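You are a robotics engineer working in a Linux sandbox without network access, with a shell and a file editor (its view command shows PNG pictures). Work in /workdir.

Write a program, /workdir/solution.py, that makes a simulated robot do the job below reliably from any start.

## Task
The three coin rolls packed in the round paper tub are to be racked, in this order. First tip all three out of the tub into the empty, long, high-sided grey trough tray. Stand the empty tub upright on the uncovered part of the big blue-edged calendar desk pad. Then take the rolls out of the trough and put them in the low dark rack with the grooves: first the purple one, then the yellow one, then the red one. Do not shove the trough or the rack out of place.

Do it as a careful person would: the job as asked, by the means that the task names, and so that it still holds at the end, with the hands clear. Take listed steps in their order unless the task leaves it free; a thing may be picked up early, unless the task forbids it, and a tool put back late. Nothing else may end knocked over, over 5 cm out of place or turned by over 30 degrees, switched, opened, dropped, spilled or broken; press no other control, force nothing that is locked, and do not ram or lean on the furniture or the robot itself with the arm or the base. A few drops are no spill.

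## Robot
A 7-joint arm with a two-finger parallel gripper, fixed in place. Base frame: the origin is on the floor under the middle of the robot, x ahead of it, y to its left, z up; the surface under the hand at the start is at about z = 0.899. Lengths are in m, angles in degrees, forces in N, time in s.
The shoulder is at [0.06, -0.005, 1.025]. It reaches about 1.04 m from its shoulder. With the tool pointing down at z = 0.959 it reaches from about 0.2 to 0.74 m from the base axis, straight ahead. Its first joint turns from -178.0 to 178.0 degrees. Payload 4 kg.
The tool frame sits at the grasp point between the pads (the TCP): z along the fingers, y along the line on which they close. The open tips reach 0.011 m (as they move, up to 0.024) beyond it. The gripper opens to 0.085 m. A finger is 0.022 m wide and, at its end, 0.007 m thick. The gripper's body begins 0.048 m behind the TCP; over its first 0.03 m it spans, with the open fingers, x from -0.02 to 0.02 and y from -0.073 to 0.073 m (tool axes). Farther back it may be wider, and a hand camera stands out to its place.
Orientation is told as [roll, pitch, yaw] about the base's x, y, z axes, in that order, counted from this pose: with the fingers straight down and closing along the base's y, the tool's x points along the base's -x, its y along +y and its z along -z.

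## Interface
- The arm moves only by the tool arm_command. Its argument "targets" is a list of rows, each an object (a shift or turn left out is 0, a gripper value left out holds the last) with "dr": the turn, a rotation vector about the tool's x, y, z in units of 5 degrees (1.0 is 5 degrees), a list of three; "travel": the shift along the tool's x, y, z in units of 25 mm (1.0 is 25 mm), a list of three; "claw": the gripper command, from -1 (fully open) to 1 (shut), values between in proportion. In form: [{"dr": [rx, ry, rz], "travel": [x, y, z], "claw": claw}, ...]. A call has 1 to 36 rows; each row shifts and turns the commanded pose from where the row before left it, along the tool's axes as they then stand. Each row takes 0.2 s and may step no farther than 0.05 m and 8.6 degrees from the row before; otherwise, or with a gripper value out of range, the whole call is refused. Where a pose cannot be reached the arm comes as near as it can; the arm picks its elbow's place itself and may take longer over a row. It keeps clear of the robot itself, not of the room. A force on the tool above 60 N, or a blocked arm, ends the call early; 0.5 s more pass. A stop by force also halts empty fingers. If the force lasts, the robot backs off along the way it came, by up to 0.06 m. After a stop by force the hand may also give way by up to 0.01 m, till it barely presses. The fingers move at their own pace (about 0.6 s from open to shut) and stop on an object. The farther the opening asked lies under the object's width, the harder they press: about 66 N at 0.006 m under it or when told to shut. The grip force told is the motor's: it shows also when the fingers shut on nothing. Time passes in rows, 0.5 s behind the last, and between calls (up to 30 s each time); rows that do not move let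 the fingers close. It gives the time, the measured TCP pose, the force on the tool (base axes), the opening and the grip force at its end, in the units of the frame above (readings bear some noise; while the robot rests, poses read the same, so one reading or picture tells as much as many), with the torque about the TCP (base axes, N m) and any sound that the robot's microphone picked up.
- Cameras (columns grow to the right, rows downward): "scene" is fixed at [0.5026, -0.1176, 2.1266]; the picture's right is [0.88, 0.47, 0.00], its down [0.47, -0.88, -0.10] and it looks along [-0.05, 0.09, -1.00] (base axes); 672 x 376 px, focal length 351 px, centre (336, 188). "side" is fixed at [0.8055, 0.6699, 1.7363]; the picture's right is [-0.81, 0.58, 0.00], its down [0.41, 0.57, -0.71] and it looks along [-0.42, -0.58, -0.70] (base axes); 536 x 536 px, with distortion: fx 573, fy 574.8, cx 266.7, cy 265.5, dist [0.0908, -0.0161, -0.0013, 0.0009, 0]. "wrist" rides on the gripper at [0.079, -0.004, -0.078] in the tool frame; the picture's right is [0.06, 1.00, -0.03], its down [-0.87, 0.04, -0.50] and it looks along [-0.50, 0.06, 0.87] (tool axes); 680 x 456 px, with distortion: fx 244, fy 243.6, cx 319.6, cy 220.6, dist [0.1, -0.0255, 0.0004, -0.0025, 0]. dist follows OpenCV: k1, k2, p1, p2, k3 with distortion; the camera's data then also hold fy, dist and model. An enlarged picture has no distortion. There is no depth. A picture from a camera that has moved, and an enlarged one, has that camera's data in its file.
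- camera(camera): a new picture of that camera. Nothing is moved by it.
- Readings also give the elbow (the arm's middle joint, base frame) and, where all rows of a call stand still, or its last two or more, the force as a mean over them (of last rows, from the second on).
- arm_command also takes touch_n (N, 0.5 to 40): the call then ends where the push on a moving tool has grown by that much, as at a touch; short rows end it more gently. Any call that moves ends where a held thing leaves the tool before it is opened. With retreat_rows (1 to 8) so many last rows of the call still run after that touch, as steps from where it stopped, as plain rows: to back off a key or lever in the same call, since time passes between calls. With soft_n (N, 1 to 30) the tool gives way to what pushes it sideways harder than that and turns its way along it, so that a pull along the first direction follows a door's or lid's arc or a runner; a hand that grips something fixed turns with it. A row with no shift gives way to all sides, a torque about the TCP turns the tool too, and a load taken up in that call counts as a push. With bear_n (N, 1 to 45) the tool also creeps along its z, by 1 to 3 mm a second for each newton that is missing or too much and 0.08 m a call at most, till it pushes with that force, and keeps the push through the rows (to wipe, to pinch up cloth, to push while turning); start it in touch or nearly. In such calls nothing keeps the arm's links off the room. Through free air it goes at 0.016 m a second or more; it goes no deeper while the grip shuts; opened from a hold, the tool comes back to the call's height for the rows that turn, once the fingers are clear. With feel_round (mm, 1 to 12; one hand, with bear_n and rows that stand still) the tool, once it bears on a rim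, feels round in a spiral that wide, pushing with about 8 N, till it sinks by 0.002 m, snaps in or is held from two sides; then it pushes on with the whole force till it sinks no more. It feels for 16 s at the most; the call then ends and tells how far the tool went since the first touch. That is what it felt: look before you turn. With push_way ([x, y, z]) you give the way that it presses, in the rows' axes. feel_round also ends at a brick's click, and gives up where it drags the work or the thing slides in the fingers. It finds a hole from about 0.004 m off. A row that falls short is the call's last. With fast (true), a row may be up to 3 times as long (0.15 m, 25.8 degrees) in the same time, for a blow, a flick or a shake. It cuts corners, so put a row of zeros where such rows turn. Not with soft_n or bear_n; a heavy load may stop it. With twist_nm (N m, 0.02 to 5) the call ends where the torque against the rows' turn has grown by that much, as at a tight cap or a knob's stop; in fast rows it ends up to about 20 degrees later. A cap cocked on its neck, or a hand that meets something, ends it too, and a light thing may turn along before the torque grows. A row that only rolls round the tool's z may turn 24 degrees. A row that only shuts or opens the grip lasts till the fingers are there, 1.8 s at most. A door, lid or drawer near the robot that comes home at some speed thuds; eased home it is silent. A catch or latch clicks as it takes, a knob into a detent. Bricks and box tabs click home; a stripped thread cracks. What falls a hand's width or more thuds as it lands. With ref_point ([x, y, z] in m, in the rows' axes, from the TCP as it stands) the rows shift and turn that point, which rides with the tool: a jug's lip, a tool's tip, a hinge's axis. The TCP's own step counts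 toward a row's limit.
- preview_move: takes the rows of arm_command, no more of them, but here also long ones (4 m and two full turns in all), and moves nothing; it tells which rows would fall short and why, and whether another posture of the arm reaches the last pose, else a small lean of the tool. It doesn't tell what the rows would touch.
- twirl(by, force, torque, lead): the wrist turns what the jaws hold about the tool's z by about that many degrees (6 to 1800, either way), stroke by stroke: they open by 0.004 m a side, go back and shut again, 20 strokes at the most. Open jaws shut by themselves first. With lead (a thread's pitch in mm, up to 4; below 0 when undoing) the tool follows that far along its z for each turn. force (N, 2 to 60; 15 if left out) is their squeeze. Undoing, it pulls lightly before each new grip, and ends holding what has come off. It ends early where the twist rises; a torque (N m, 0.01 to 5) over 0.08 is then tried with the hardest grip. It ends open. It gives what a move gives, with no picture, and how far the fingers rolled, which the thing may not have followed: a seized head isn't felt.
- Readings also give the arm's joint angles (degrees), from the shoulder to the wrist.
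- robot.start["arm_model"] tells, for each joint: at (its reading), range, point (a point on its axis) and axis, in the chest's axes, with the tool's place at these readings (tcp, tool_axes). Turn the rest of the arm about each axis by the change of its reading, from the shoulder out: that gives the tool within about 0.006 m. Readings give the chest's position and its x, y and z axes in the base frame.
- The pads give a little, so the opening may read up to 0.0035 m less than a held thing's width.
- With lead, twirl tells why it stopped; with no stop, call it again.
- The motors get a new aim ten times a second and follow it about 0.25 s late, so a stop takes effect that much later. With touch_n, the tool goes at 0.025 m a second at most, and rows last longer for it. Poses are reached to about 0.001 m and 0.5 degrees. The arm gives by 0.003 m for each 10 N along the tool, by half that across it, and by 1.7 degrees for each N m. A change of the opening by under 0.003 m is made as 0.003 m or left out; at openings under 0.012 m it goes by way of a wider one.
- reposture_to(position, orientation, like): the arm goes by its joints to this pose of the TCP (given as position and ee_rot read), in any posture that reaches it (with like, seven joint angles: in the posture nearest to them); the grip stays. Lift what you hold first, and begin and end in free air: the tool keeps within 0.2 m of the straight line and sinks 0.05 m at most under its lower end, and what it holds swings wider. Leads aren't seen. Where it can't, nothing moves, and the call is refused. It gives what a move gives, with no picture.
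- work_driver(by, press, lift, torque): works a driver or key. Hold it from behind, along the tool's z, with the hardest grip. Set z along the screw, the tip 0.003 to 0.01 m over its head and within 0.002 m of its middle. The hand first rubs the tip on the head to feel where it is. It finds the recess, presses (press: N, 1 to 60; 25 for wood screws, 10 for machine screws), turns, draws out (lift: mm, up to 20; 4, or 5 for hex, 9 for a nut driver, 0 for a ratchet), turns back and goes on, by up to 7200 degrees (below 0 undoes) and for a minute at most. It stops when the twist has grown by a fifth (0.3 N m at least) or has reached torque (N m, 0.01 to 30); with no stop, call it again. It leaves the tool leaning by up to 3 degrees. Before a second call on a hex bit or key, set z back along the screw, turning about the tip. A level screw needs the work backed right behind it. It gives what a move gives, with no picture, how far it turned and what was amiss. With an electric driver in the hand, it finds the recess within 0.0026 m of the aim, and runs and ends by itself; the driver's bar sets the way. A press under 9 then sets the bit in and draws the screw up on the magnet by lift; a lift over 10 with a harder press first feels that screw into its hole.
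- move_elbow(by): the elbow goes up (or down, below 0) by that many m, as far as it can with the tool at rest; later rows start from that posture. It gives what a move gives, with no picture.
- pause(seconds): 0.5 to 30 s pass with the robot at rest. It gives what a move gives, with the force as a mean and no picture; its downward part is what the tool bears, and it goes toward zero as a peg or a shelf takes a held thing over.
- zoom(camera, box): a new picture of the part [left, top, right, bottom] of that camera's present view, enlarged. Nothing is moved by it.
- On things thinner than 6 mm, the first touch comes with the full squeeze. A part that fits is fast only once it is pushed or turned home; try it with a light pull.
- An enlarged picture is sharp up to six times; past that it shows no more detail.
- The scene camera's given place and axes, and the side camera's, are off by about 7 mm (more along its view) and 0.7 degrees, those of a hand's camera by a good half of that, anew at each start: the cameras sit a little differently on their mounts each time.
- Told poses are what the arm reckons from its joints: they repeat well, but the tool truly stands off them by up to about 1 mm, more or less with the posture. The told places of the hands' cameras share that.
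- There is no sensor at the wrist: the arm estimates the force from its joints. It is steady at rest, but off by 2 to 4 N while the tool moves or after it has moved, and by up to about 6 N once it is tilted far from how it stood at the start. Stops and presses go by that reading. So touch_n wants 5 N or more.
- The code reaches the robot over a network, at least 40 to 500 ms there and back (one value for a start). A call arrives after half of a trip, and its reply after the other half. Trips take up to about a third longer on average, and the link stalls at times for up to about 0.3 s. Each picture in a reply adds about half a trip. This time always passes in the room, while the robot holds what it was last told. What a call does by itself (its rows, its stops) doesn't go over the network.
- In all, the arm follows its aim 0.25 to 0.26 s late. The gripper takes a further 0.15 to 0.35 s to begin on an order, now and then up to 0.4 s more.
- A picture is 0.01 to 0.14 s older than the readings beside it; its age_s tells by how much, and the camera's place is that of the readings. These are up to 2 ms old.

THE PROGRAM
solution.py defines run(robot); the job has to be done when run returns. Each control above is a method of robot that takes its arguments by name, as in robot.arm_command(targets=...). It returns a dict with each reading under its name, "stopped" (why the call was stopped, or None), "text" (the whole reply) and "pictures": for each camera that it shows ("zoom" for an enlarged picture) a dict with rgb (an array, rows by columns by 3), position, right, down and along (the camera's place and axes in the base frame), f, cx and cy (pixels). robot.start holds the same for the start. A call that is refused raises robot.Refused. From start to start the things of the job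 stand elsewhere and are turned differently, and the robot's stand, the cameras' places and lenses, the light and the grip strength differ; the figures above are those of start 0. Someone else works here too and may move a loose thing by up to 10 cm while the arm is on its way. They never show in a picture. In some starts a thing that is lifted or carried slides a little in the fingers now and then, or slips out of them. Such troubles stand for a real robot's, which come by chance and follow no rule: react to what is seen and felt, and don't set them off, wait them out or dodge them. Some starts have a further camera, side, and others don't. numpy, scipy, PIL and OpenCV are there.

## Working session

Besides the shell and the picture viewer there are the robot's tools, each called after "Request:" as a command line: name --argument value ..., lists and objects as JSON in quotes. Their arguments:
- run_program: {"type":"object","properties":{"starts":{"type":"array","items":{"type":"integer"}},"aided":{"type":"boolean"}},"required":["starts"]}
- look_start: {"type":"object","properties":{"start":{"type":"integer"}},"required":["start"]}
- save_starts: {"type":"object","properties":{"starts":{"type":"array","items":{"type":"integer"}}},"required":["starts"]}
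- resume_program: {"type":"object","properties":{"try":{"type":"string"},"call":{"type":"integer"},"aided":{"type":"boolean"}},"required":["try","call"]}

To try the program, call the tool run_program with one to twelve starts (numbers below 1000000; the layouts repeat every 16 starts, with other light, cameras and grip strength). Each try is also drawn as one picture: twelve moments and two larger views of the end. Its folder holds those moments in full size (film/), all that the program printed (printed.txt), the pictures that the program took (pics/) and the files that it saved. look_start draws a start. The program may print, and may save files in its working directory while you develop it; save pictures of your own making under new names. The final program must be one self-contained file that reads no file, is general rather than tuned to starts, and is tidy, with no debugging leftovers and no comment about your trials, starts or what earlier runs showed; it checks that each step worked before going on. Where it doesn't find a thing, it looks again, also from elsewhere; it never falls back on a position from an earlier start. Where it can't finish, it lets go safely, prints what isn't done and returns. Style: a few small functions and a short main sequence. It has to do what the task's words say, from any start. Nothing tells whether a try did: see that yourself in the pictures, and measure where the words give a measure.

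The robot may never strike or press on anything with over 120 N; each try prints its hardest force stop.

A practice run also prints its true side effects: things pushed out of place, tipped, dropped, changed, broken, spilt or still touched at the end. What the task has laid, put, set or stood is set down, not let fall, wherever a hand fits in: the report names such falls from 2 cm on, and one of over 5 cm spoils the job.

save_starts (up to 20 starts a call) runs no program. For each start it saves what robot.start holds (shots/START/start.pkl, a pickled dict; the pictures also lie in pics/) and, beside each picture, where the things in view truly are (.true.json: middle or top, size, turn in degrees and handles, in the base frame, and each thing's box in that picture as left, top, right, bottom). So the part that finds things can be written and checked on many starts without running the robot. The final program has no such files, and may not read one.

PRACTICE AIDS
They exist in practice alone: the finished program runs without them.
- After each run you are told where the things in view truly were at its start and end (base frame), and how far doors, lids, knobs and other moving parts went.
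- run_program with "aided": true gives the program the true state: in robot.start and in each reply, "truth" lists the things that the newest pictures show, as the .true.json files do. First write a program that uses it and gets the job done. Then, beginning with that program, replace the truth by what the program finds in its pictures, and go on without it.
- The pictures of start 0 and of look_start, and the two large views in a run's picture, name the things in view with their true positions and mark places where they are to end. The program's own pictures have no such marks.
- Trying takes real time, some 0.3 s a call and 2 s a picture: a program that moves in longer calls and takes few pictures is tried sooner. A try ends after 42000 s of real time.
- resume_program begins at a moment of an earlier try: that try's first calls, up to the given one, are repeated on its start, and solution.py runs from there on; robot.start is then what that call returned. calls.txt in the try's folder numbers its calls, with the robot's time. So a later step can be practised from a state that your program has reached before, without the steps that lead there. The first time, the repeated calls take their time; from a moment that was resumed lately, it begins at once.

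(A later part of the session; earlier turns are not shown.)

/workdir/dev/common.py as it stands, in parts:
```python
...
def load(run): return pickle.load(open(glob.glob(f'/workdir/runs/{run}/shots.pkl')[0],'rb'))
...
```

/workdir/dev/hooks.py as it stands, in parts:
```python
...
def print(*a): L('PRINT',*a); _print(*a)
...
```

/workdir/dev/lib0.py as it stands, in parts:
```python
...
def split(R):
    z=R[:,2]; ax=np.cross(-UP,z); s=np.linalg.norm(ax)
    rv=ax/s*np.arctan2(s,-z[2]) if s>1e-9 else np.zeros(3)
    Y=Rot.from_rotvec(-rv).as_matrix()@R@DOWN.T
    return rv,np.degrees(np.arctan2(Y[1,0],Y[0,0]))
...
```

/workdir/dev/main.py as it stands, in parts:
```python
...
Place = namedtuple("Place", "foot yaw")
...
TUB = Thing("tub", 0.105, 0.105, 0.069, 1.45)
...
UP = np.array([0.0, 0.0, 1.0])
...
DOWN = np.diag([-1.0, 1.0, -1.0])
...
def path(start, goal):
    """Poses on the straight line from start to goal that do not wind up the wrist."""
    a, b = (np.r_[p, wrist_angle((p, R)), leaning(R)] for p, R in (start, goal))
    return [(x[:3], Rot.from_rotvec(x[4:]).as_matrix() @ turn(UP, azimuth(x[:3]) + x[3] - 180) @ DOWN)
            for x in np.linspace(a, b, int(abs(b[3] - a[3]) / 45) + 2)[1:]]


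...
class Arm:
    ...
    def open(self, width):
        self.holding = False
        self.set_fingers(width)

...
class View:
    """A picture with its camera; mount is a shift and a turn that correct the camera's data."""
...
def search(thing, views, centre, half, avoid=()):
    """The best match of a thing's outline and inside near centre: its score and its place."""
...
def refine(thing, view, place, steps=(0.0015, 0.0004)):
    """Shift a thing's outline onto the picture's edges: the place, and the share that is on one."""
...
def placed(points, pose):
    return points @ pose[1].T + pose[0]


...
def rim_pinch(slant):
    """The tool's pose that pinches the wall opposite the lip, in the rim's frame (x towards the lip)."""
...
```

```bash
cd /workdir && ls runs | tail -30; ls dev; cat dev/t24.py; ls runs/061_start655022/pics | head -60; sed -n 150,200p runs/061_start655022/calls.txt | cut -c1-200
```

```text
059_start64
059_start72
059_start73
059_start85
059_start86
060_start480000
060_start480001
060_start480002
060_start480003
060_start480004
060_start480005
060_start480006
060_start480007
060_start480008
060_start480009
060_start480010
060_start480011
061_start480012
061_start480013
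061_start480014
061_start480015
061_start655009
061_start655010
061_start655012
061_start655014
061_start655018
061_start655020
061_start655021
061_start655022
062_start655022
common.py
e1.py
e2.py
e3.py
e4.py
e5.py
e6.py
e7.py
ends.py
geo.py
hooks.py
lib0.py
m1.py
main.py
main_v1.py
main_v10.py
main_v11.py
main_v12.py
main_v2.py
main_v3.py
main_v4.py
main_v5.py
main_v6.py
main_v7.py
main_v8.py
main_v9.py
mk.sh
mont.py
ortho.py
p1.py
p10.py
p11.py
p12.py
p13.py
p14.py
p14a.py
p15.py
p16.py
p17.py
p18.py
p19.py
p2.py
p3.py
p4.py
p5.py
p6.py
p7.py
p8.py
p9.py
plan.py
pm.py
sm.py
sum.sh
t1.py
t10.py
t11.py
t12.py
t13.py
t14.py
t15.py
t16.py
t17.py
t18.py
t19.py
t2.py
t20.py
t21.py
t22.py
t23.py
t24.py
t3.py
t4.py
t5.py
t6.py
t7.py
t8.py
t9.py
import sys,glob,pickle,numpy as np,random
sys.path.insert(0,'/workdir/dev')
from main import *
from multiprocessing import Pool
def job(f):
    S=pickle.load(open(f,'rb')); out=[]
    W=[s for s in S if s['cam']=='wrist' and 'narrow tray' in s['truth']]
    if len(W)<12: return out
    for s in W[:5]+W[8:11]:
        t=s['truth']['narrow tray']; z=t['foot_top_z'][0]; v=View(s['pic'])
        near=at_height(v.on_plane(np.array([[0,-0.21]]),z+0.049)[0],z)
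        score,place=search(TROUGH,[v],near,(0.27,0.27))
        p,sh=max([refine(TROUGH,v,place._replace(foot=place.foot+x)) for x in [0]+[0.012*heading(place.yaw+a) for a in (0,180)]],key=lambda f:f[1])
        rim,nor=(x@turn(UP,p.yaw).T for x in outline(TROUGH))
        c=p.foot+0.049*UP
        i=np.nanmedian(v.sample(np.stack([c+k*rim for k in (.2,.4,.6,.8)])).mean(-1)); o=np.nanmedian(v.sample((c+rim+0.015*nor)[None]).mean(-1))
        out.append((f[-28:-10],s['n'],float(apart(p.foot,np.array(t['centre']))),float(apart(near,np.array(t['centre']))),float(score),float(sh),float(o-i)))
    return out
if __name__=='__main__':
    fs=sorted(glob.glob('/workdir/runs/0[3-5]*/shots.pkl'))
    with Pool(2) as P: R=sum(P.map(job,fs,1),[])
    pickle.dump(R,open('/tmp/t24.pkl','wb'))
000_scene.json
000_scene.png
000_side.json
000_side.png
000_wrist.json
000_wrist.png
001_scene.json
001_scene.png
008_wrist.json
008_wrist.png
017_wrist.json
017_wrist.png
024_wrist.json
024_wrist.png
025_scene.json
025_scene.png
033_wrist.json
033_wrist.png
034_scene.json
034_scene.png
041_wrist.json
041_wrist.png
105_wrist.json
105_wrist.png
119_wrist.json
119_wrist.png
126_wrist.json
126_wrist.png
188_wrist.json
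188_wrist.png
195_wrist.json
195_wrist.png
208_wrist.json
208_wrist.png
209_scene.json
209_scene.png
215_wrist.json
215_wrist.png
222_wrist.json
222_wrist.png
229_wrist.json
229_wrist.png
237_wrist.json
237_wrist.png
244_wrist.json
244_wrist.png
256_wrist.json
256_wrist.png
263_wrist.json
263_wrist.png
272_wrist.json
272_wrist.png
279_wrist.json
279_wrist.png
285_wrist.json
285_wrist.png
286_scene.json
286_scene.png
298_wrist.json
298_wrist.png
150 160.8 s preview_move
151 161.1 s preview_move
152 162.6 s arm_command
153 163.6 s reposture_to
154 163.9 s preview_move
155 165.5 s arm_command
156 165.8 s preview_move
157 166.1 s preview_move
158 167.7 s arm_command
159 169.4 s reposture_to
160 169.7 s preview_move
161 171.0 s arm_command
162 171.4 s preview_move
163 171.7 s camera
164 173.2 s arm_command
165 176.0 s arm_command
166 177.4 s arm_command
167 179.4 s arm_command
168 184.4 s arm_command
169 184.7 s camera
170 189.3 s arm_command
171 190.6 s arm_command
172 192.3 s arm_command
173 193.8 s arm_command
174 195.2 s arm_command
175 195.4 s preview_move
176 197.2 s arm_command
177 199.7 s reposture_to
178 200.0 s preview_move
179 202.1 s arm_command
180 202.4 s camera
181 203.4 s camera
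182 208.2 s preview_move
183 209.6 s arm_command
184 210.9 s reposture_to
185 211.3 s preview_move
186 212.7 s arm_command
187 212.9 s camera
188 216.2 s preview_move
189 217.5 s arm_command
190 220.3 s reposture_to
191 220.6 s preview_move
192 221.8 s arm_command
193 222.1 s camera
194 223.2 s preview_move
195 224.1 s arm_command
196 228.6 s reposture_to
197 228.8 s preview_move
198 230.2 s arm_command
199 230.5 s camera
200 232.3 s arm_command
```

```bash
cd /workdir && cat dev/hooks.py; cat dev/sm.py; cat dev/ends.py; ls runs/062_start655022/pics; cat runs/062_start655022/printed.txt | head -40
```

```text
# ================= development hooks (not part of the final program) =================
import pickle as _pk, time as _time, traceback as _tb
_log=open('log.txt','w'); _T={}; _S=[]; _clock=[0]
_N={'tub':'paper tub','trough':'narrow tray','rack':'coin roll tray','purple':'two euro coin roll','yellow':'one euro coin roll','red':'five cent coin roll'}
np.set_printoptions(precision=1,suppress=True,linewidth=200)
def L(*a): _log.write('%5.1f '%_clock[0]+' '.join(str(x) for x in a)+'\n'); _log.flush()
_print=print
def print(*a): L('PRINT',*a); _print(*a)
class _Proxy:
    def __init__(s,r): s._r=r; s.start=r.start; s.Refused=r.Refused; s.n=0; s.note(r.start,'start')
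    def note(s,r,name):
        _clock[0]=r.get('clock',_clock[0]) if hasattr(r,'get') else _clock[0]
        for t in r.get('truth') or []:
            o=_T.get(t['name'])
            if o and t['name'] in _N.values() and 'centre' in o and np.linalg.norm(np.array(o['centre'])-t['centre'])>0.004:
                L('    moved',[k for k in _N if _N[k]==t['name']][0],o['centre'],'->',t['centre'],'yaw',t['yaw'],'tilt',t['tilt']) if (t['name'] in ('narrow tray','coin roll tray') or name!='arm_command' or s.w>0.07 or 'left' in str(r.get('stopped'))) else None
            _T[t['name']]=t
        s.w=r.get('grip_width',getattr(s,'w',0))
    def __getattr__(s,name):
        f=getattr(s._r,name)
        def g(**k):
            s.n+=1
            try: r=f(**k)
            except s.Refused as e:
                L('  #%d refused'%s.n,name,str(e)[:80]); raise
            s.note(r,name)
            if name=='camera':
                _S.append(dict(n=s.n,cam=k['camera'],pic=r['pictures'][k['camera']],truth=dict(_T),clock=_clock[0]))
                L('  #%d picture %d'%(s.n,len(_S)-1),k['camera'])
            elif name=='preview_move':
                if 'fall short' in r['text']: L('  #%d preview'%s.n,r['text'][17:130])
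            elif 'joint angles' in r:
                if 0.002<r['grip_width']<0.009 and 'paper tub' in _T:
                    t=_T['paper tub']; R=Rot.from_euler('xyz',r['ee_rot'],degrees=True).as_matrix()@DOWN
                    L('    tub in hand',1000*R.T@(np.array(t['centre'])-r['position']),'tilt',t['tilt'],'foot',round(1000*(t['foot_top_z'][0]-_T['narrow tray']['foot_top_z'][0])))
                snd=[l for l in r['text'].split('\n') if 'sound' in l]
                L('  #%d'%s.n,name[:6],len(k.get('targets',[])),r['position'],'q',np.round(r['joint angles']).astype(int).tolist(),'w',r['grip_width'],'g',round(r['grasp_force']),'F',r['wrist_force'],('STOP '+r['stopped']) if r['stopped'] else '',*snd)
            return r
        return g
def _hook(name,show):
    f=globals()[name]
    def g(*a,**k):
        r=f(*a,**k)
        try: show(r,*a,**k)
        except Exception as e: L('hook',name,repr(e))
        return r
    globals()[name]=g
def _perr(thing,p):
    t=_T.get(_N[thing.name])
    if not t: return np.round(p.foot,3),round(p.yaw)
    return 'err',1000*(p.foot[:2]-t['centre'][:2]),round(wrap(p.yaw-t['yaw']-(90 if thing is TROUGH else 0),-90,180),1) if thing is not TUB else ''
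def _rerr(r):
    t=_T.get(_N[r.kind.name])
    if not t: return np.round(r.centre,3),round(bearing(r.axis))
    return 'err',1000*(r.centre-t['centre']),round(wrap(bearing(r.axis)-t['yaw'],-90,180),1),'pitch',round(np.degrees(np.arcsin(r.axis[2])))
_hook('search',lambda r,thing,*a,**k:L('E search',thing.name,'%.2f'%r[0],*_perr(thing,r[1])))
_shares=[]
_hook('refine',lambda r,*a,**k:_shares.append(r[1]))
_spot=Workplace.spot
def _sp(self,thing,*a):
    _shares.clear(); r=_spot(self,thing,*a)
    L('E refine',thing.name,'%.2f'%max(_shares),*_perr(thing,self.places[thing])) if r else L('NUDGED? not spotted',thing.name,max(_shares))
    return r
Workplace.spot=_sp
_hook('fit_roll',lambda r,kind,s,*a,**k:L('E roll',kind.name,len(s),'%.2f'%r[1],*_rerr(r[0])))
_hook('calibrate',lambda r,*a:L('E calib',r and (round(1000*(r[0]-PAD-_T['narrow tray']['foot_top_z'][0]),1) if _T else r[0],r[1]*[1e3,1e3,1e3,57,57,57])))
_hook('bare_pad_spot',lambda r,*a:L('E spot',r is not None and np.round(r,3).tolist(),_T.get('desk pad',{}).get('top')))
def _gshow(r,work,kind):
    roll=work.rolls[kind]; rolls=work.rolls.values()
    g=r[0] if r else None
    L('E grasps',roll.kind.name,len(r),g and ('end' if g.endwise else 'side' if g.firm else 'TIP','open %.0f'%(1000*(g.opening-g.width)),'held',1000*g.held,'lean %.0f'%np.degrees(np.arccos(min(1,-g.pose[1][2,2]))),'wrist %.0f'%wrist_angle(g.pose)),
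      'in trough',[(o.kind.name[0],np.round(1000*local(o.centre,work.places[TROUGH])).astype(int).tolist(),round(wrap(bearing(o.axis)-work.places[TROUGH].yaw,0,180))) for o in rolls])
_hook('grasps',_gshow)
_hook('lay_aside',lambda r,work,kind,*a:L('NUDGED aside',kind.name))
_hook('draw_out',lambda r,work,roll:L('NUDGED drawn',roll.kind.name))
_hook('take_roll',lambda r,arm,g:(not r or not g.firm) and L('NUDGED take',r,'firm' if g.firm else 'tip','w',arm.reply['grip_width'],'g',arm.reply['grasp_force'],'F',arm.reply['wrist_force']))
_still=Workplace.still_there
def _st(self,thing):
    r=_still(self,thing)
    if not r: L('NUDGED? not still there:',thing.name)
    return r
Workplace.still_there=_st
_hook('lay_flat',lambda r,work,roll:L('NUDGED flat',roll.kind.name))
_hook('packing',lambda r,*a:L('E packing',r))
_run=run
def run(robot):
    t0=_time.time()
    try: _run(_Proxy(robot))
    except Exception: L('CRASH',' | '.join(l.strip() for l in _tb.format_exc().split('\n') if 'solution.py' in l or 'Error' in l or 'Stop' in l))
    for k,n in _N.items():
        if n in _T: L('END',k,_T[n]['centre'],_T[n]['yaw'],_T[n]['tilt'])
    L('real',round(_time.time()-t0))
    _pk.dump(_S,open('shots.pkl','wb'))
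import sys,glob,re
for d in sorted(glob.glob(f'/workdir/runs/{sys.argv[1]}*')):
    print('==',d.split('/')[-1]); seen=set(); worst={}; ref=0; pv=0; qm=0; tilts=[]
    for l in open(d+'/log.txt'):
        l=l.rstrip().replace('np.float64','').replace('array','')
        m=re.search(r'E (refine|search|roll) (\w+) (?:(\d) )?([\d.]+)(?: err \[([^\]]*)\])?',l)
        if m:
            e=max(abs(float(x)) for x in m[5].split()) if m[5] else 0
            if m[1]=='search': continue
            k=m[2] if m[1]=='refine' else 'roll'+m[3]; w=worst.setdefault(k,[0,9]); w[0]=max(w[0],e); w[1]=min(w[1],float(m[4]))
            if e>5 and k!='roll1' or e>8: print(l[:120])
            continue
        if 'E grasps' in l:
            if l in seen: continue
            seen.add(l)
            k=l.split()[3]
            if k in seen and 'None' not in l or k!='purple' and 'TIP' not in l and 'None' not in l: continue
            seen.add(k); print((l if k=='purple' or 'None' in l or 'TIP' in l else l.split('in trough')[0]).replace("'",'').replace('  ',' ')[:210]); continue
        if 'tub in hand' in l: tilts.append(re.search(r'tilt (\d+)',l)[1]); continue
        m=re.search(r' g (\d+) F',l); qm=max(qm,int(m[1])) if m else qm
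        if 'refused' in l: ref+=1; continue
        if 'preview' in l: pv+=1; continue
        if 'STOP' in l and 'as much as was asked' in l: continue
        if re.search('STOP|NUDGED|moved|PRINT|CRASH|hook|sound',l): print(re.sub(r' q \[[^\]]*\]','',l)[:200])
        if 'real' in l: print(l,'grip',qm,'tilts',*tilts,'refused',ref,'previews',pv,{k:(round(v[0],1),v[1]) for k,v in worst.items()})
import glob,cv2,sys,numpy as np
ims=[]
for d in sorted(glob.glob(f'/workdir/runs/{sys.argv[1]}*')):
    print(d.split('/')[-1],open(d+'/printed.txt').read().strip().replace('\n',' | '))
    f=cv2.imread(d+'/film.png')
    a=cv2.resize(cv2.imread(sorted(glob.glob(d+'/film/*'))[-1]),(400,225)); b=cv2.imread(sorted(glob.glob(d+'/pics/*wrist.png'))[-1])
    cv2.putText(a,d.split('start')[-1],(5,20),0,.7,(0,255,255),2)
    ims+=[cv2.resize(i,(260,150)) for i in (a,b)]
while len(ims)%6: ims.append(np.zeros_like(ims[0]))
cv2.imwrite('/tmp/m.png',np.vstack([np.hstack(ims[i:i+6]) for i in range(0,len(ims),6)]))
195_scene.json
195_scene.png
196_side.json
196_side.png
197_wrist.json
197_wrist.png
[0.4305, 0.0811, 1.0445] [7.2, 23.7, -78.1] 0.006 [-1.4, 1.8, -5.5] [-16.5, 9.7, -10.3, 101.8, -24.5, 70.7, 115.3] [0.1258, -0.0248, 1.44] None
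paper tub [0.471, 0.095, 0.984] -74.0 14 [0.937, 1.032]
narrow tray [0.394, -0.066, 0.924] 65.0 0 [0.899, 0.948]
```

```bash
cd /workdir && python - <<'E'
import cv2,numpy as np
d='runs/061_start655022/pics/'
n=['105','119','126','188','195','244']
ims=[cv2.imread(d+x+'_wrist.png') for x in n]
ims[0]=cv2.imread('runs/062_start655022/pics/197_wrist.png')
for i,x in zip(ims,['062:197']+n[1:]): cv2.putText(i,x,(5,25),0,.9,(0,0,255),2)
cv2.imwrite('/tmp/m.png',np.vstack([np.hstack(ims[:3]),np.hstack(ims[3:])]))
E
sed -n 30,150p runs/061_start655022/calls.txt | grep -v preview | tr '\n' ';' | cut -c1-2500
```

```text
30 49.0 s arm_command;31 52.1 s reposture_to;33 53.9 s arm_command;34 54.2 s camera;35 56.1 s arm_command;37 57.7 s arm_command;38 60.1 s reposture_to;40 61.8 s arm_command;43 63.6 s arm_command;44 64.6 s reposture_to;46 66.3 s arm_command;49 68.1 s arm_command;50 69.3 s reposture_to;52 70.9 s arm_command;55 72.7 s arm_command;56 73.7 s reposture_to;58 75.4 s arm_command;61 77.3 s arm_command;62 78.5 s reposture_to;64 80.4 s arm_command;67 82.4 s arm_command;68 83.4 s reposture_to;70 85.2 s arm_command;73 87.3 s arm_command;74 88.3 s reposture_to;76 90.1 s arm_command;79 92.0 s arm_command;80 93.1 s reposture_to;82 95.0 s arm_command;85 97.2 s arm_command;86 98.8 s reposture_to;88 100.5 s arm_command;90 101.2 s camera;91 102.9 s arm_command;92 105.7 s arm_command;93 107.1 s arm_command;94 109.0 s arm_command;95 110.4 s arm_command;97 112.1 s arm_command;98 114.6 s reposture_to;100 117.0 s arm_command;101 117.3 s camera;103 119.6 s arm_command;104 122.6 s reposture_to;106 124.3 s arm_command;107 124.6 s camera;108 125.9 s arm_command;110 127.5 s arm_command;111 129.8 s reposture_to;113 131.5 s arm_command;116 133.5 s arm_command;117 134.7 s reposture_to;119 136.4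 s arm_command;122 138.4 s arm_command;123 139.4 s reposture_to;125 141.1 s arm_command;128 143.0 s arm_command;129 144.0 s reposture_to;131 145.7 s arm_command;134 147.4 s arm_command;135 148.7 s reposture_to;137 150.5 s arm_command;140 152.5 s arm_command;141 153.5 s reposture_to;143 155.4 s arm_command;146 157.6 s arm_command;147 158.6 s reposture_to;149 160.5 s arm_command;
```

View /tmp/m.png

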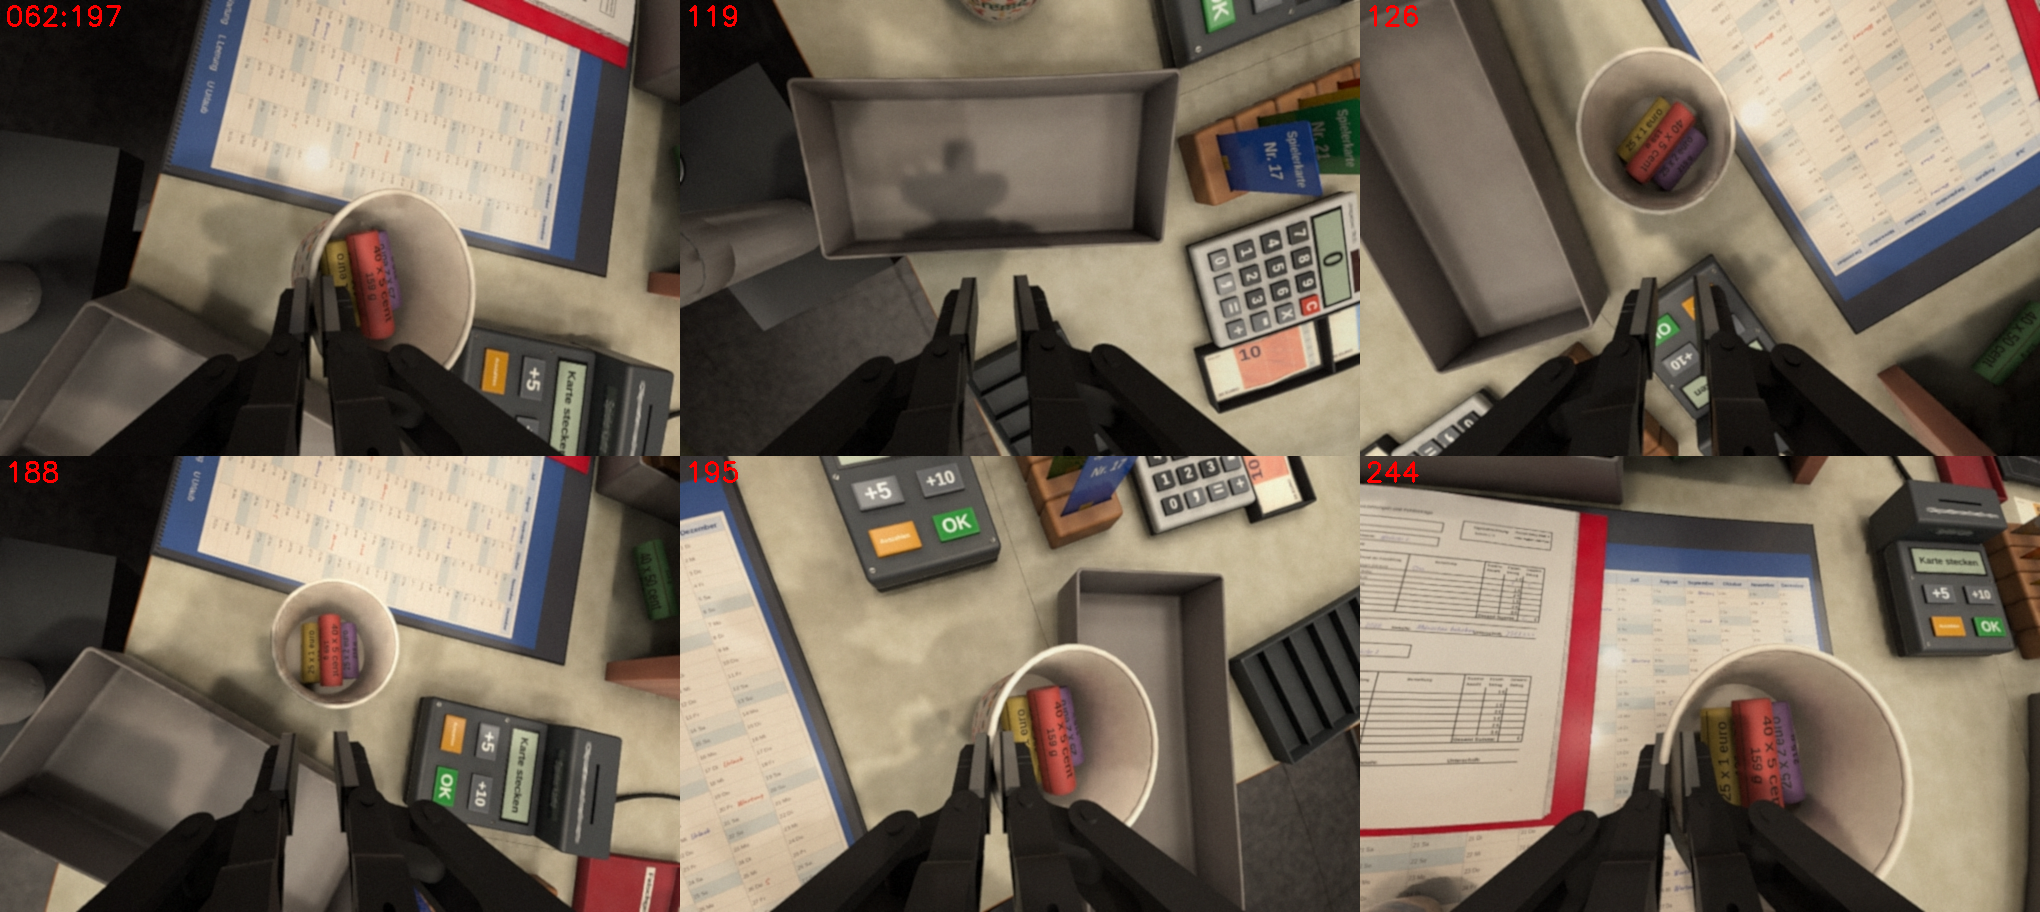

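```bash
cd /workdir && cat runs/061_start655022/pics/195_wrist.json; echo; cat runs/061_start655022/pics/000_wrist.json; echo; ls runs/061_start655022; ls runs/059_start64; grep -n "tub in hand" -A1 runs/059_start64/log.txt | head -30; ls -d runs/*/ | sed 's/_start.*//' | uniq -c | tr '\n' ' '
```

```text
{"position": [0.4793, 0.024, 1.1545], "right": [-0.4266, -0.8917, 0.1514], "down": [-0.9042, 0.4246, -0.0474], "along": [-0.022, -0.1571, -0.9873], "f": 248.3, "cx": 325.9, "cy": 221.5, "fy": 248.6, "dist": [0.0846, -0.0279, 0.0012, -0.0005, 0], "model": "radial", "age_s": 0.051}
{"position": [0.2053, 0.2412, 1.3513], "right": [0.0156, 0.9988, 0.0457], "down": [0.9283, -0.0315, 0.3707], "along": [0.3717, 0.0366, -0.9277], "f": 248.3, "cx": 325.9, "cy": 221.5, "fy": 248.6, "dist": [0.0846, -0.0279, 0.0012, -0.0005, 0], "model": "radial", "age_s": 0.055}
calls.txt
film
film.png
pics
printed.txt
solution.py
calls.txt
film
film.png
log.txt
pics
printed.txt
shots.pkl
solution.py
46: 60.1     tub in hand [-15.6  44.9  30.6] tilt 0 foot 0
47- 60.1   #45 arm_co 1 [0.4248, 0.2093, 0.9628] q [-2, 16, -10, 116, -42, 48, 117] w 0.0068 g 30 F [-0.7, 0.4, -0.9] 
48: 61.9     tub in hand [-15.2  44.6  31.3] tilt 0 foot 80
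49- 61.9   #46 arm_co 6 [0.4252, 0.2086, 1.0433] q [-1, 10, -9, 107, -36, 61, 106] w 0.0068 g 30 F [0.2, -3.3, -9.5] 
50: 66.3     tub in hand [-15.   43.7  33.5] tilt 3 foot 77
51- 66.3   #47 arm_co 18 [0.4139, 0.1238, 1.0447] q [0, -5, -36, 121, 31, 44, -54] w 0.0065 g 30 F [-1.5, 1.7, -6.8] 
--
53: 71.0     tub in hand [-13.4  45.9  33.1] tilt 79 foot 37
54- 71.0   #49 arm_co 19 [0.4131, 0.0413, 1.0495] q [-8, 32, 56, 138, -71, 110, 87] w 0.0065 g 29 F [1.2, -1.2, -8.3] 
55: 78.8     tub in hand [-10.6  47.8  31.5] tilt 93 foot 46
56- 78.8   #50 arm_co 36 [0.4135, 0.036, 1.0475] q [-41, 39, 13, 138, -73, 101, 87] w 0.0065 g 30 F [1.5, -0.7, -8.0] 
57: 86.0     tub in hand [-13.2  46.1  33.7] tilt 113 foot 94
58- 86.0   #51 arm_co 33 [0.4136, 0.0351, 1.0909] q [-52, 44, -4, 138, -75, 102, 82] w 0.006 g 29 F [-1.0, -1.7, -4.0] 
59: 91.9     tub in hand [-13.1  45.5  34.1] tilt 6 foot 73
60- 91.9   #52 arm_co 19 [0.4141, 0.1246, 1.0429] q [-84, -59, -49, 121, -59, 74, 44] w 0.006 g 29 F [-0.7, -1.0, -1.2] 
--
65: 95.1     tub in hand [-12.5  45.   34.7] tilt 6 foot 54
66- 95.1   #55 arm_co 10 [0.4311, 0.4422, 1.0243] q [-82, -59, -74, 98, -83, 79, 65] w 0.006 g 29 F [-0.6, -0.1, -1.3] 
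67: 95.9     tub in hand [-12.5  44.2  34. ] tilt 6 foot 25
68- 95.9   #56 arm_co 1 [0.432, 0.4421, 0.9948] q [-82, -61, -76, 101, -86, 77, 68] w 0.006 g 29 F [0.2, -1.1, -0.8] 
69: 98.0     tub in hand [-13.2  45.   33.8] tilt 6 foot 1
70- 98.0   #57 arm_co 4 [0.4318, 0.4422, 0.9709] q [-82, -63, -78, 103, -89, 76, 69] w 0.006 g 29 F [1.0, 0.5, -1.4] STOP stopped in row 4: the force on the tool changed by as much as was asked; the commanded pose now lies on the row's line, as far along as the tool got
      1 runs/002       1 runs/003       1 runs/004       1 runs/005       2 runs/006       4 runs/007       1 runs/008       1 runs/009       1 runs/010       1 runs/011       1 runs/012       5 runs/013       2 runs/014       1 runs/015       1 runs/016       3 runs/017       1 runs/018       4 runs/019      12 runs/022       1 runs/023       4 runs/024       3 runs/025       1 runs/026       1 runs/027       1 runs/028       1 runs/029       6 runs/030       1 runs/031       6 runs/032       1 runs/033       1 runs/034      12 runs/035      12 runs/036       6 runs/037       1 runs/038       6 runs/039       2 runs/040       1 runs/041       1 runs/042       6 runs/043      12 runs/044      12 runs/045       1 runs/046       6 runs/047       1 runs/048      12 runs/049       1 runs/050       1 runs/051       1 runs/052       1 runs/053       8 runs/054       1 runs/055       1 runs/056       1 runs/057       1 runs/058       9 runs/059      12 runs/060      12 runs/061       1 runs/062 
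```

```bash
cd /workdir && cat > dev/t25.py <<'E'
import sys,glob,pickle,json,re,numpy as np,cv2
sys.path.insert(0,'/workdir/dev')
from main import *
from multiprocessing import Pool
def axes(p): return np.array([p['right'],p['down'],p['along']]).T
def nominal(p,R):
    best=max((( (R@rim_pinch(s)[1].T)[2,2],s) for s in (33,41,24)))
    o,r=rim_pinch(best[1]); return placed(-o@r,(p,R))-TUB.height*UP,np.degrees(np.arccos(min(1,best[0]))),best[1]
def job(d):
    out=[]
    try: S={s['n']:s for s in pickle.load(open(d+'/shots.pkl','rb'))}; A0=axes(json.load(open(d+'/pics/000_wrist.json')))
    except Exception: return out
    Ls=open(d+'/log.txt').read().split('\n')
    for i,l in enumerate(Ls):
        m=re.search(r'#(\d+) picture \d+ wrist',l)
        if m and 'tub in hand' in Ls[i-2]:
            s=S[int(m[1])]; p=np.array(eval(re.search(r'\[[^\]]*\]',Ls[i-1])[0])); R=axes(s['pic'])@A0.T@DOWN
            foot,dev,sl=nominal(p,R); t=s['truth']['paper tub']
            out.append((d[-16:],s['n'],s['pic'],foot,dev,sl,np.array(t['centre'])-foot-0.0345*UP,t['tilt']))
    return out
if __name__=='__main__':
    R=sum(map(job,sorted(glob.glob('/workdir/runs/0[3-5]*'))),[])
    pickle.dump(R,open('/tmp/t25.pkl','wb')); print(len(R))
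    np.set_printoptions(precision=2,suppress=True,linewidth=200)
    for d,n,pic,foot,dev,sl,off,tilt in R[::3]:
        v=View(pic); sh=np.array([refine(TUB,v,Place(foot-s*UP,0))[1] for s in np.arange(0,0.046,0.005)])
        print(d,n,'dev %.1f'%dev,sl,(1000*off).round(),tilt,sh,sh.argmax()*5)
E
python dev/t25.py
```

```text
153
runs/030_start45 25 dev 0.6 33 [ 7.  2. -8.] 13 [0.33 0.35 0.37 0.36 0.37 0.23 0.28 0.29 0.29 0.31] 10
runs/030_start58 27 dev 0.3 33 [ 0. -1.  2.] 1 [0.28 0.28 0.29 0.3  0.3  0.31 0.32 0.29 0.28 0.28] 30
runs/032_start50 24 dev 0.0 33 [-0.  0.  2.] 1 [0.32 0.33 0.35 0.3  0.23 0.3  0.32 0.31 0.33 0.35] 10
runs/032_start51 43 dev 0.0 33 [ 2. -1.  1.] 1 [0.37 0.37 0.28 0.28 0.3  0.35 0.35 0.37 0.37 0.38] 45
runs/032_start52 28 dev 1.0 33 [ 8. -3. -0.] 9 [0.33 0.32 0.23 0.18 0.18 0.17 0.22 0.23 0.23 0.24] 0
runs/032_start54 26 dev 0.4 33 [1. 0. 1.] 1 [0.38 0.24 0.27 0.3  0.28 0.33 0.36 0.38 0.37 0.38] 0
runs/032_start59 28 dev 0.6 33 [1. 0. 1.] 1 [0.38 0.38 0.37 0.33 0.29 0.24 0.22 0.23 0.22 0.28] 0
runs/035_start56 24 dev 0.0 33 [0. 0. 2.] 1 [0.42 0.42 0.42 0.42 0.33 0.35 0.36 0.37 0.41 0.42] 0
runs/035_start57 28 dev 0.0 33 [ 1. -0.  1.] 1 [0.42 0.44 0.37 0.33 0.26 0.26 0.21 0.21 0.21 0.2 ] 5
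runs/035_start64 24 dev 0.0 33 [ 5.  2. -1.] 7 [0.31 0.33 0.35 0.37 0.32 0.26 0.28 0.29 0.31 0.28] 15
runs/035_start65 28 dev 0.2 33 [ 0. -0.  2.] 1 [0.38 0.4  0.38 0.34 0.29 0.25 0.23 0.23 0.16 0.17] 5
runs/035_start67 24 dev 0.7 33 [ 1. -1.  1.] 1 [0.29 0.3  0.32 0.33 0.33 0.26 0.28 0.29 0.29 0.31] 15
runs/035_start68 28 dev 0.8 33 [ 0. -0.  1.] 2 [0.34 0.35 0.34 0.31 0.25 0.22 0.19 0.16 0.2  0.22] 5
runs/035_start70 24 dev 0.4 33 [ 4. -2. -1.] 4 [0.35 0.36 0.35 0.35 0.27 0.29 0.29 0.31 0.32 0.34] 5
runs/036_start61 28 dev 0.0 33 [3. 0. 2.] 4 [0.37 0.33 0.28 0.27 0.23 0.24 0.23 0.24 0.35 0.36] 0
runs/036_start72 24 dev 0.2 33 [ 1.  1. -1.] 0 [0.35 0.36 0.38 0.29 0.29 0.31 0.3  0.32 0.35 0.36] 10
runs/036_start73 28 dev 0.7 33 [2. 0. 2.] 4 [0.41 0.37 0.39 0.32 0.32 0.3  0.28 0.27 0.3  0.33] 0
runs/036_start75 24 dev 0.5 33 [1. 1. 1.] 1 [0.34 0.36 0.38 0.27 0.27 0.3  0.35 0.35 0.38 0.38] 10
runs/036_start76 28 dev 0.0 33 [ 1. -1.  2.] 1 [0.28 0.29 0.31 0.32 0.32 0.32 0.25 0.19 0.19 0.2 ] 15
runs/036_start78 24 dev 0.0 33 [ 8. -4. -8.] 8 [0.33 0.35 0.37 0.38 0.31 0.26 0.28 0.3  0.28 0.29] 15
runs/036_start79 32 dev 0.0 33 [4. 0. 0.] 5 [0.35 0.34 0.33 0.29 0.27 0.25 0.23 0.21 0.26 0.27] 0
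runs/036_start81 24 dev 0.0 33 [1. 1. 1.] 1 [0.3  0.31 0.33 0.23 0.24 0.26 0.27 0.28 0.28 0.28] 10
runs/037_start82 42 dev 0.9 33 [1. 0. 2.] 2 [0.38 0.32 0.27 0.23 0.22 0.23 0.22 0.22 0.33 0.33] 0
runs/037_start84 24 dev 0.8 33 [1. 0. 1.] 1 [0.41 0.4  0.42 0.31 0.34 0.38 0.38 0.37 0.38 0.44] 45
runs/037_start85 32 dev 0.4 33 [ 3. -1.  1.] 2 [0.43 0.41 0.31 0.29 0.27 0.26 0.26 0.22 0.33 0.37] 0
runs/037_start87 26 dev 0.0 33 [ 7.  2. -6.] 10 [0.29 0.32 0.37 0.42 0.49 0.43 0.28 0.28 0.29 0.3 ] 20
runs/039_start76 48 dev 0.0 33 [ 0. -1.  1.] 1 [0.28 0.29 0.3  0.32 0.33 0.24 0.26 0.27 0.28 0.28] 20
runs/039_start82 52 dev 0.9 33 [1. 1. 1.] 2 [0.43 0.38 0.29 0.23 0.22 0.22 0.19 0.29 0.32 0.35] 0
runs/039_start88 47 dev 0.7 33 [ 0. -0.  1.] 1 [0.26 0.3  0.32 0.32 0.33 0.33 0.28 0.28 0.29 0.29] 20
runs/039_start89 52 dev 0.7 33 [ 2. -1.  0.] 2 [0.39 0.39 0.34 0.29 0.2  0.22 0.23 0.23 0.23 0.24] 0
runs/040_start61 48 dev 0.1 33 [1. 0. 1.] 1 [0.42 0.42 0.27 0.29 0.31 0.33 0.39 0.36 0.4  0.41] 0
runs/040_start73 52 dev 0.0 33 [ 2. -1.  0.] 3 [0.42 0.37 0.43 0.37 0.28 0.26 0.23 0.23 0.26 0.33] 10
uns/043_start147 87 dev 0.6 33 [ 1. -0.  5.] 1 [0.33 0.28 0.21 0.22 0.29 0.35 0.36 0.37 0.37 0.38] 45
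uns/043_start148 52 dev 0.4 33 [ 6. -1.  1.] 9 [0.38 0.33 0.27 0.27 0.22 0.23 0.29 0.3  0.31 0.33] 0
uns/043_start150 75 dev 0.1 33 [ 1. -1.  0.] 1 [0.43 0.46 0.44 0.33 0.28 0.29 0.3  0.31 0.37 0.37] 5
uns/043_start151 103 dev 0.1 24 [4. 0. 6.] 1 [0.38 0.24 0.25 0.25 0.3  0.29 0.34 0.24 0.25 0.33] 0
uns/047_start204 53 dev 0.4 33 [ 1. -1.  3.] 2 [0.35 0.28 0.25 0.19 0.23 0.23 0.25 0.3  0.32 0.34] 0
uns/047_start236 48 dev 0.0 33 [ 0. -0. -0.] 0 [0.31 0.33 0.23 0.24 0.25 0.27 0.28 0.29 0.29 0.31] 5
s/047_start70012 53 dev 0.0 33 [ 1. -1.  4.] 2 [0.42 0.38 0.33 0.26 0.24 0.24 0.28 0.31 0.35 0.37] 0
runs/047_start76 48 dev 0.0 33 [ 0. -1.  1.] 1 [0.28 0.29 0.31 0.32 0.33 0.24 0.25 0.26 0.27 0.29] 20
uns/054_start147 53 dev 0.9 33 [ 2. -1.  1.] 2 [0.33 0.29 0.25 0.23 0.21 0.2  0.19 0.23 0.22 0.22] 0
runs/054_start45 48 dev 0.7 33 [ 8.  4. -9.] 14 [0.28 0.3  0.33 0.38 0.36 0.26 0.25 0.26 0.27 0.28] 15
runs/054_start53 53 dev 0.4 33 [ 2. -0.  2.] 2 [0.32 0.25 0.23 0.17 0.17 0.17 0.17 0.29 0.28 0.31] 0
runs/054_start72 48 dev 0.0 33 [ 2.  1. -1.] 1 [0.35 0.36 0.38 0.26 0.27 0.27 0.33 0.33 0.35 0.37] 10
runs/054_start73 53 dev 0.7 33 [ 2. -2.  3.] 4 [0.42 0.37 0.35 0.34 0.29 0.23 0.23 0.25 0.34 0.37] 0
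uns/059_start147 48 dev 0.9 33 [ 3. -2.  0.] 5 [0.36 0.33 0.33 0.33 0.27 0.28 0.29 0.31 0.32 0.33] 0
/059_start310001 57 dev 0.4 33 [ 7. -1. -1.] 9 [0.46 0.48 0.41 0.27 0.26 0.26 0.27 0.26 0.25 0.27] 5
runs/059_start53 48 dev 0.8 33 [ 1. -1.  1.] 1 [0.39 0.26 0.3  0.33 0.33 0.34 0.36 0.35 0.31 0.39] 0
runs/059_start64 53 dev 0.0 33 [ 4. -0. -0.] 6 [0.32 0.33 0.35 0.33 0.33 0.25 0.23 0.19 0.25 0.26] 10
runs/059_start73 48 dev 0.9 33 [ 2. -1.  2.] 3 [0.41 0.41 0.43 0.3  0.3  0.3  0.31 0.32 0.33 0.33] 10
runs/059_start85 55 dev 0.0 33 [ 1. -1.  1.] 1 [0.42 0.44 0.39 0.3  0.28 0.28 0.23 0.24 0.2  0.37] 5
```

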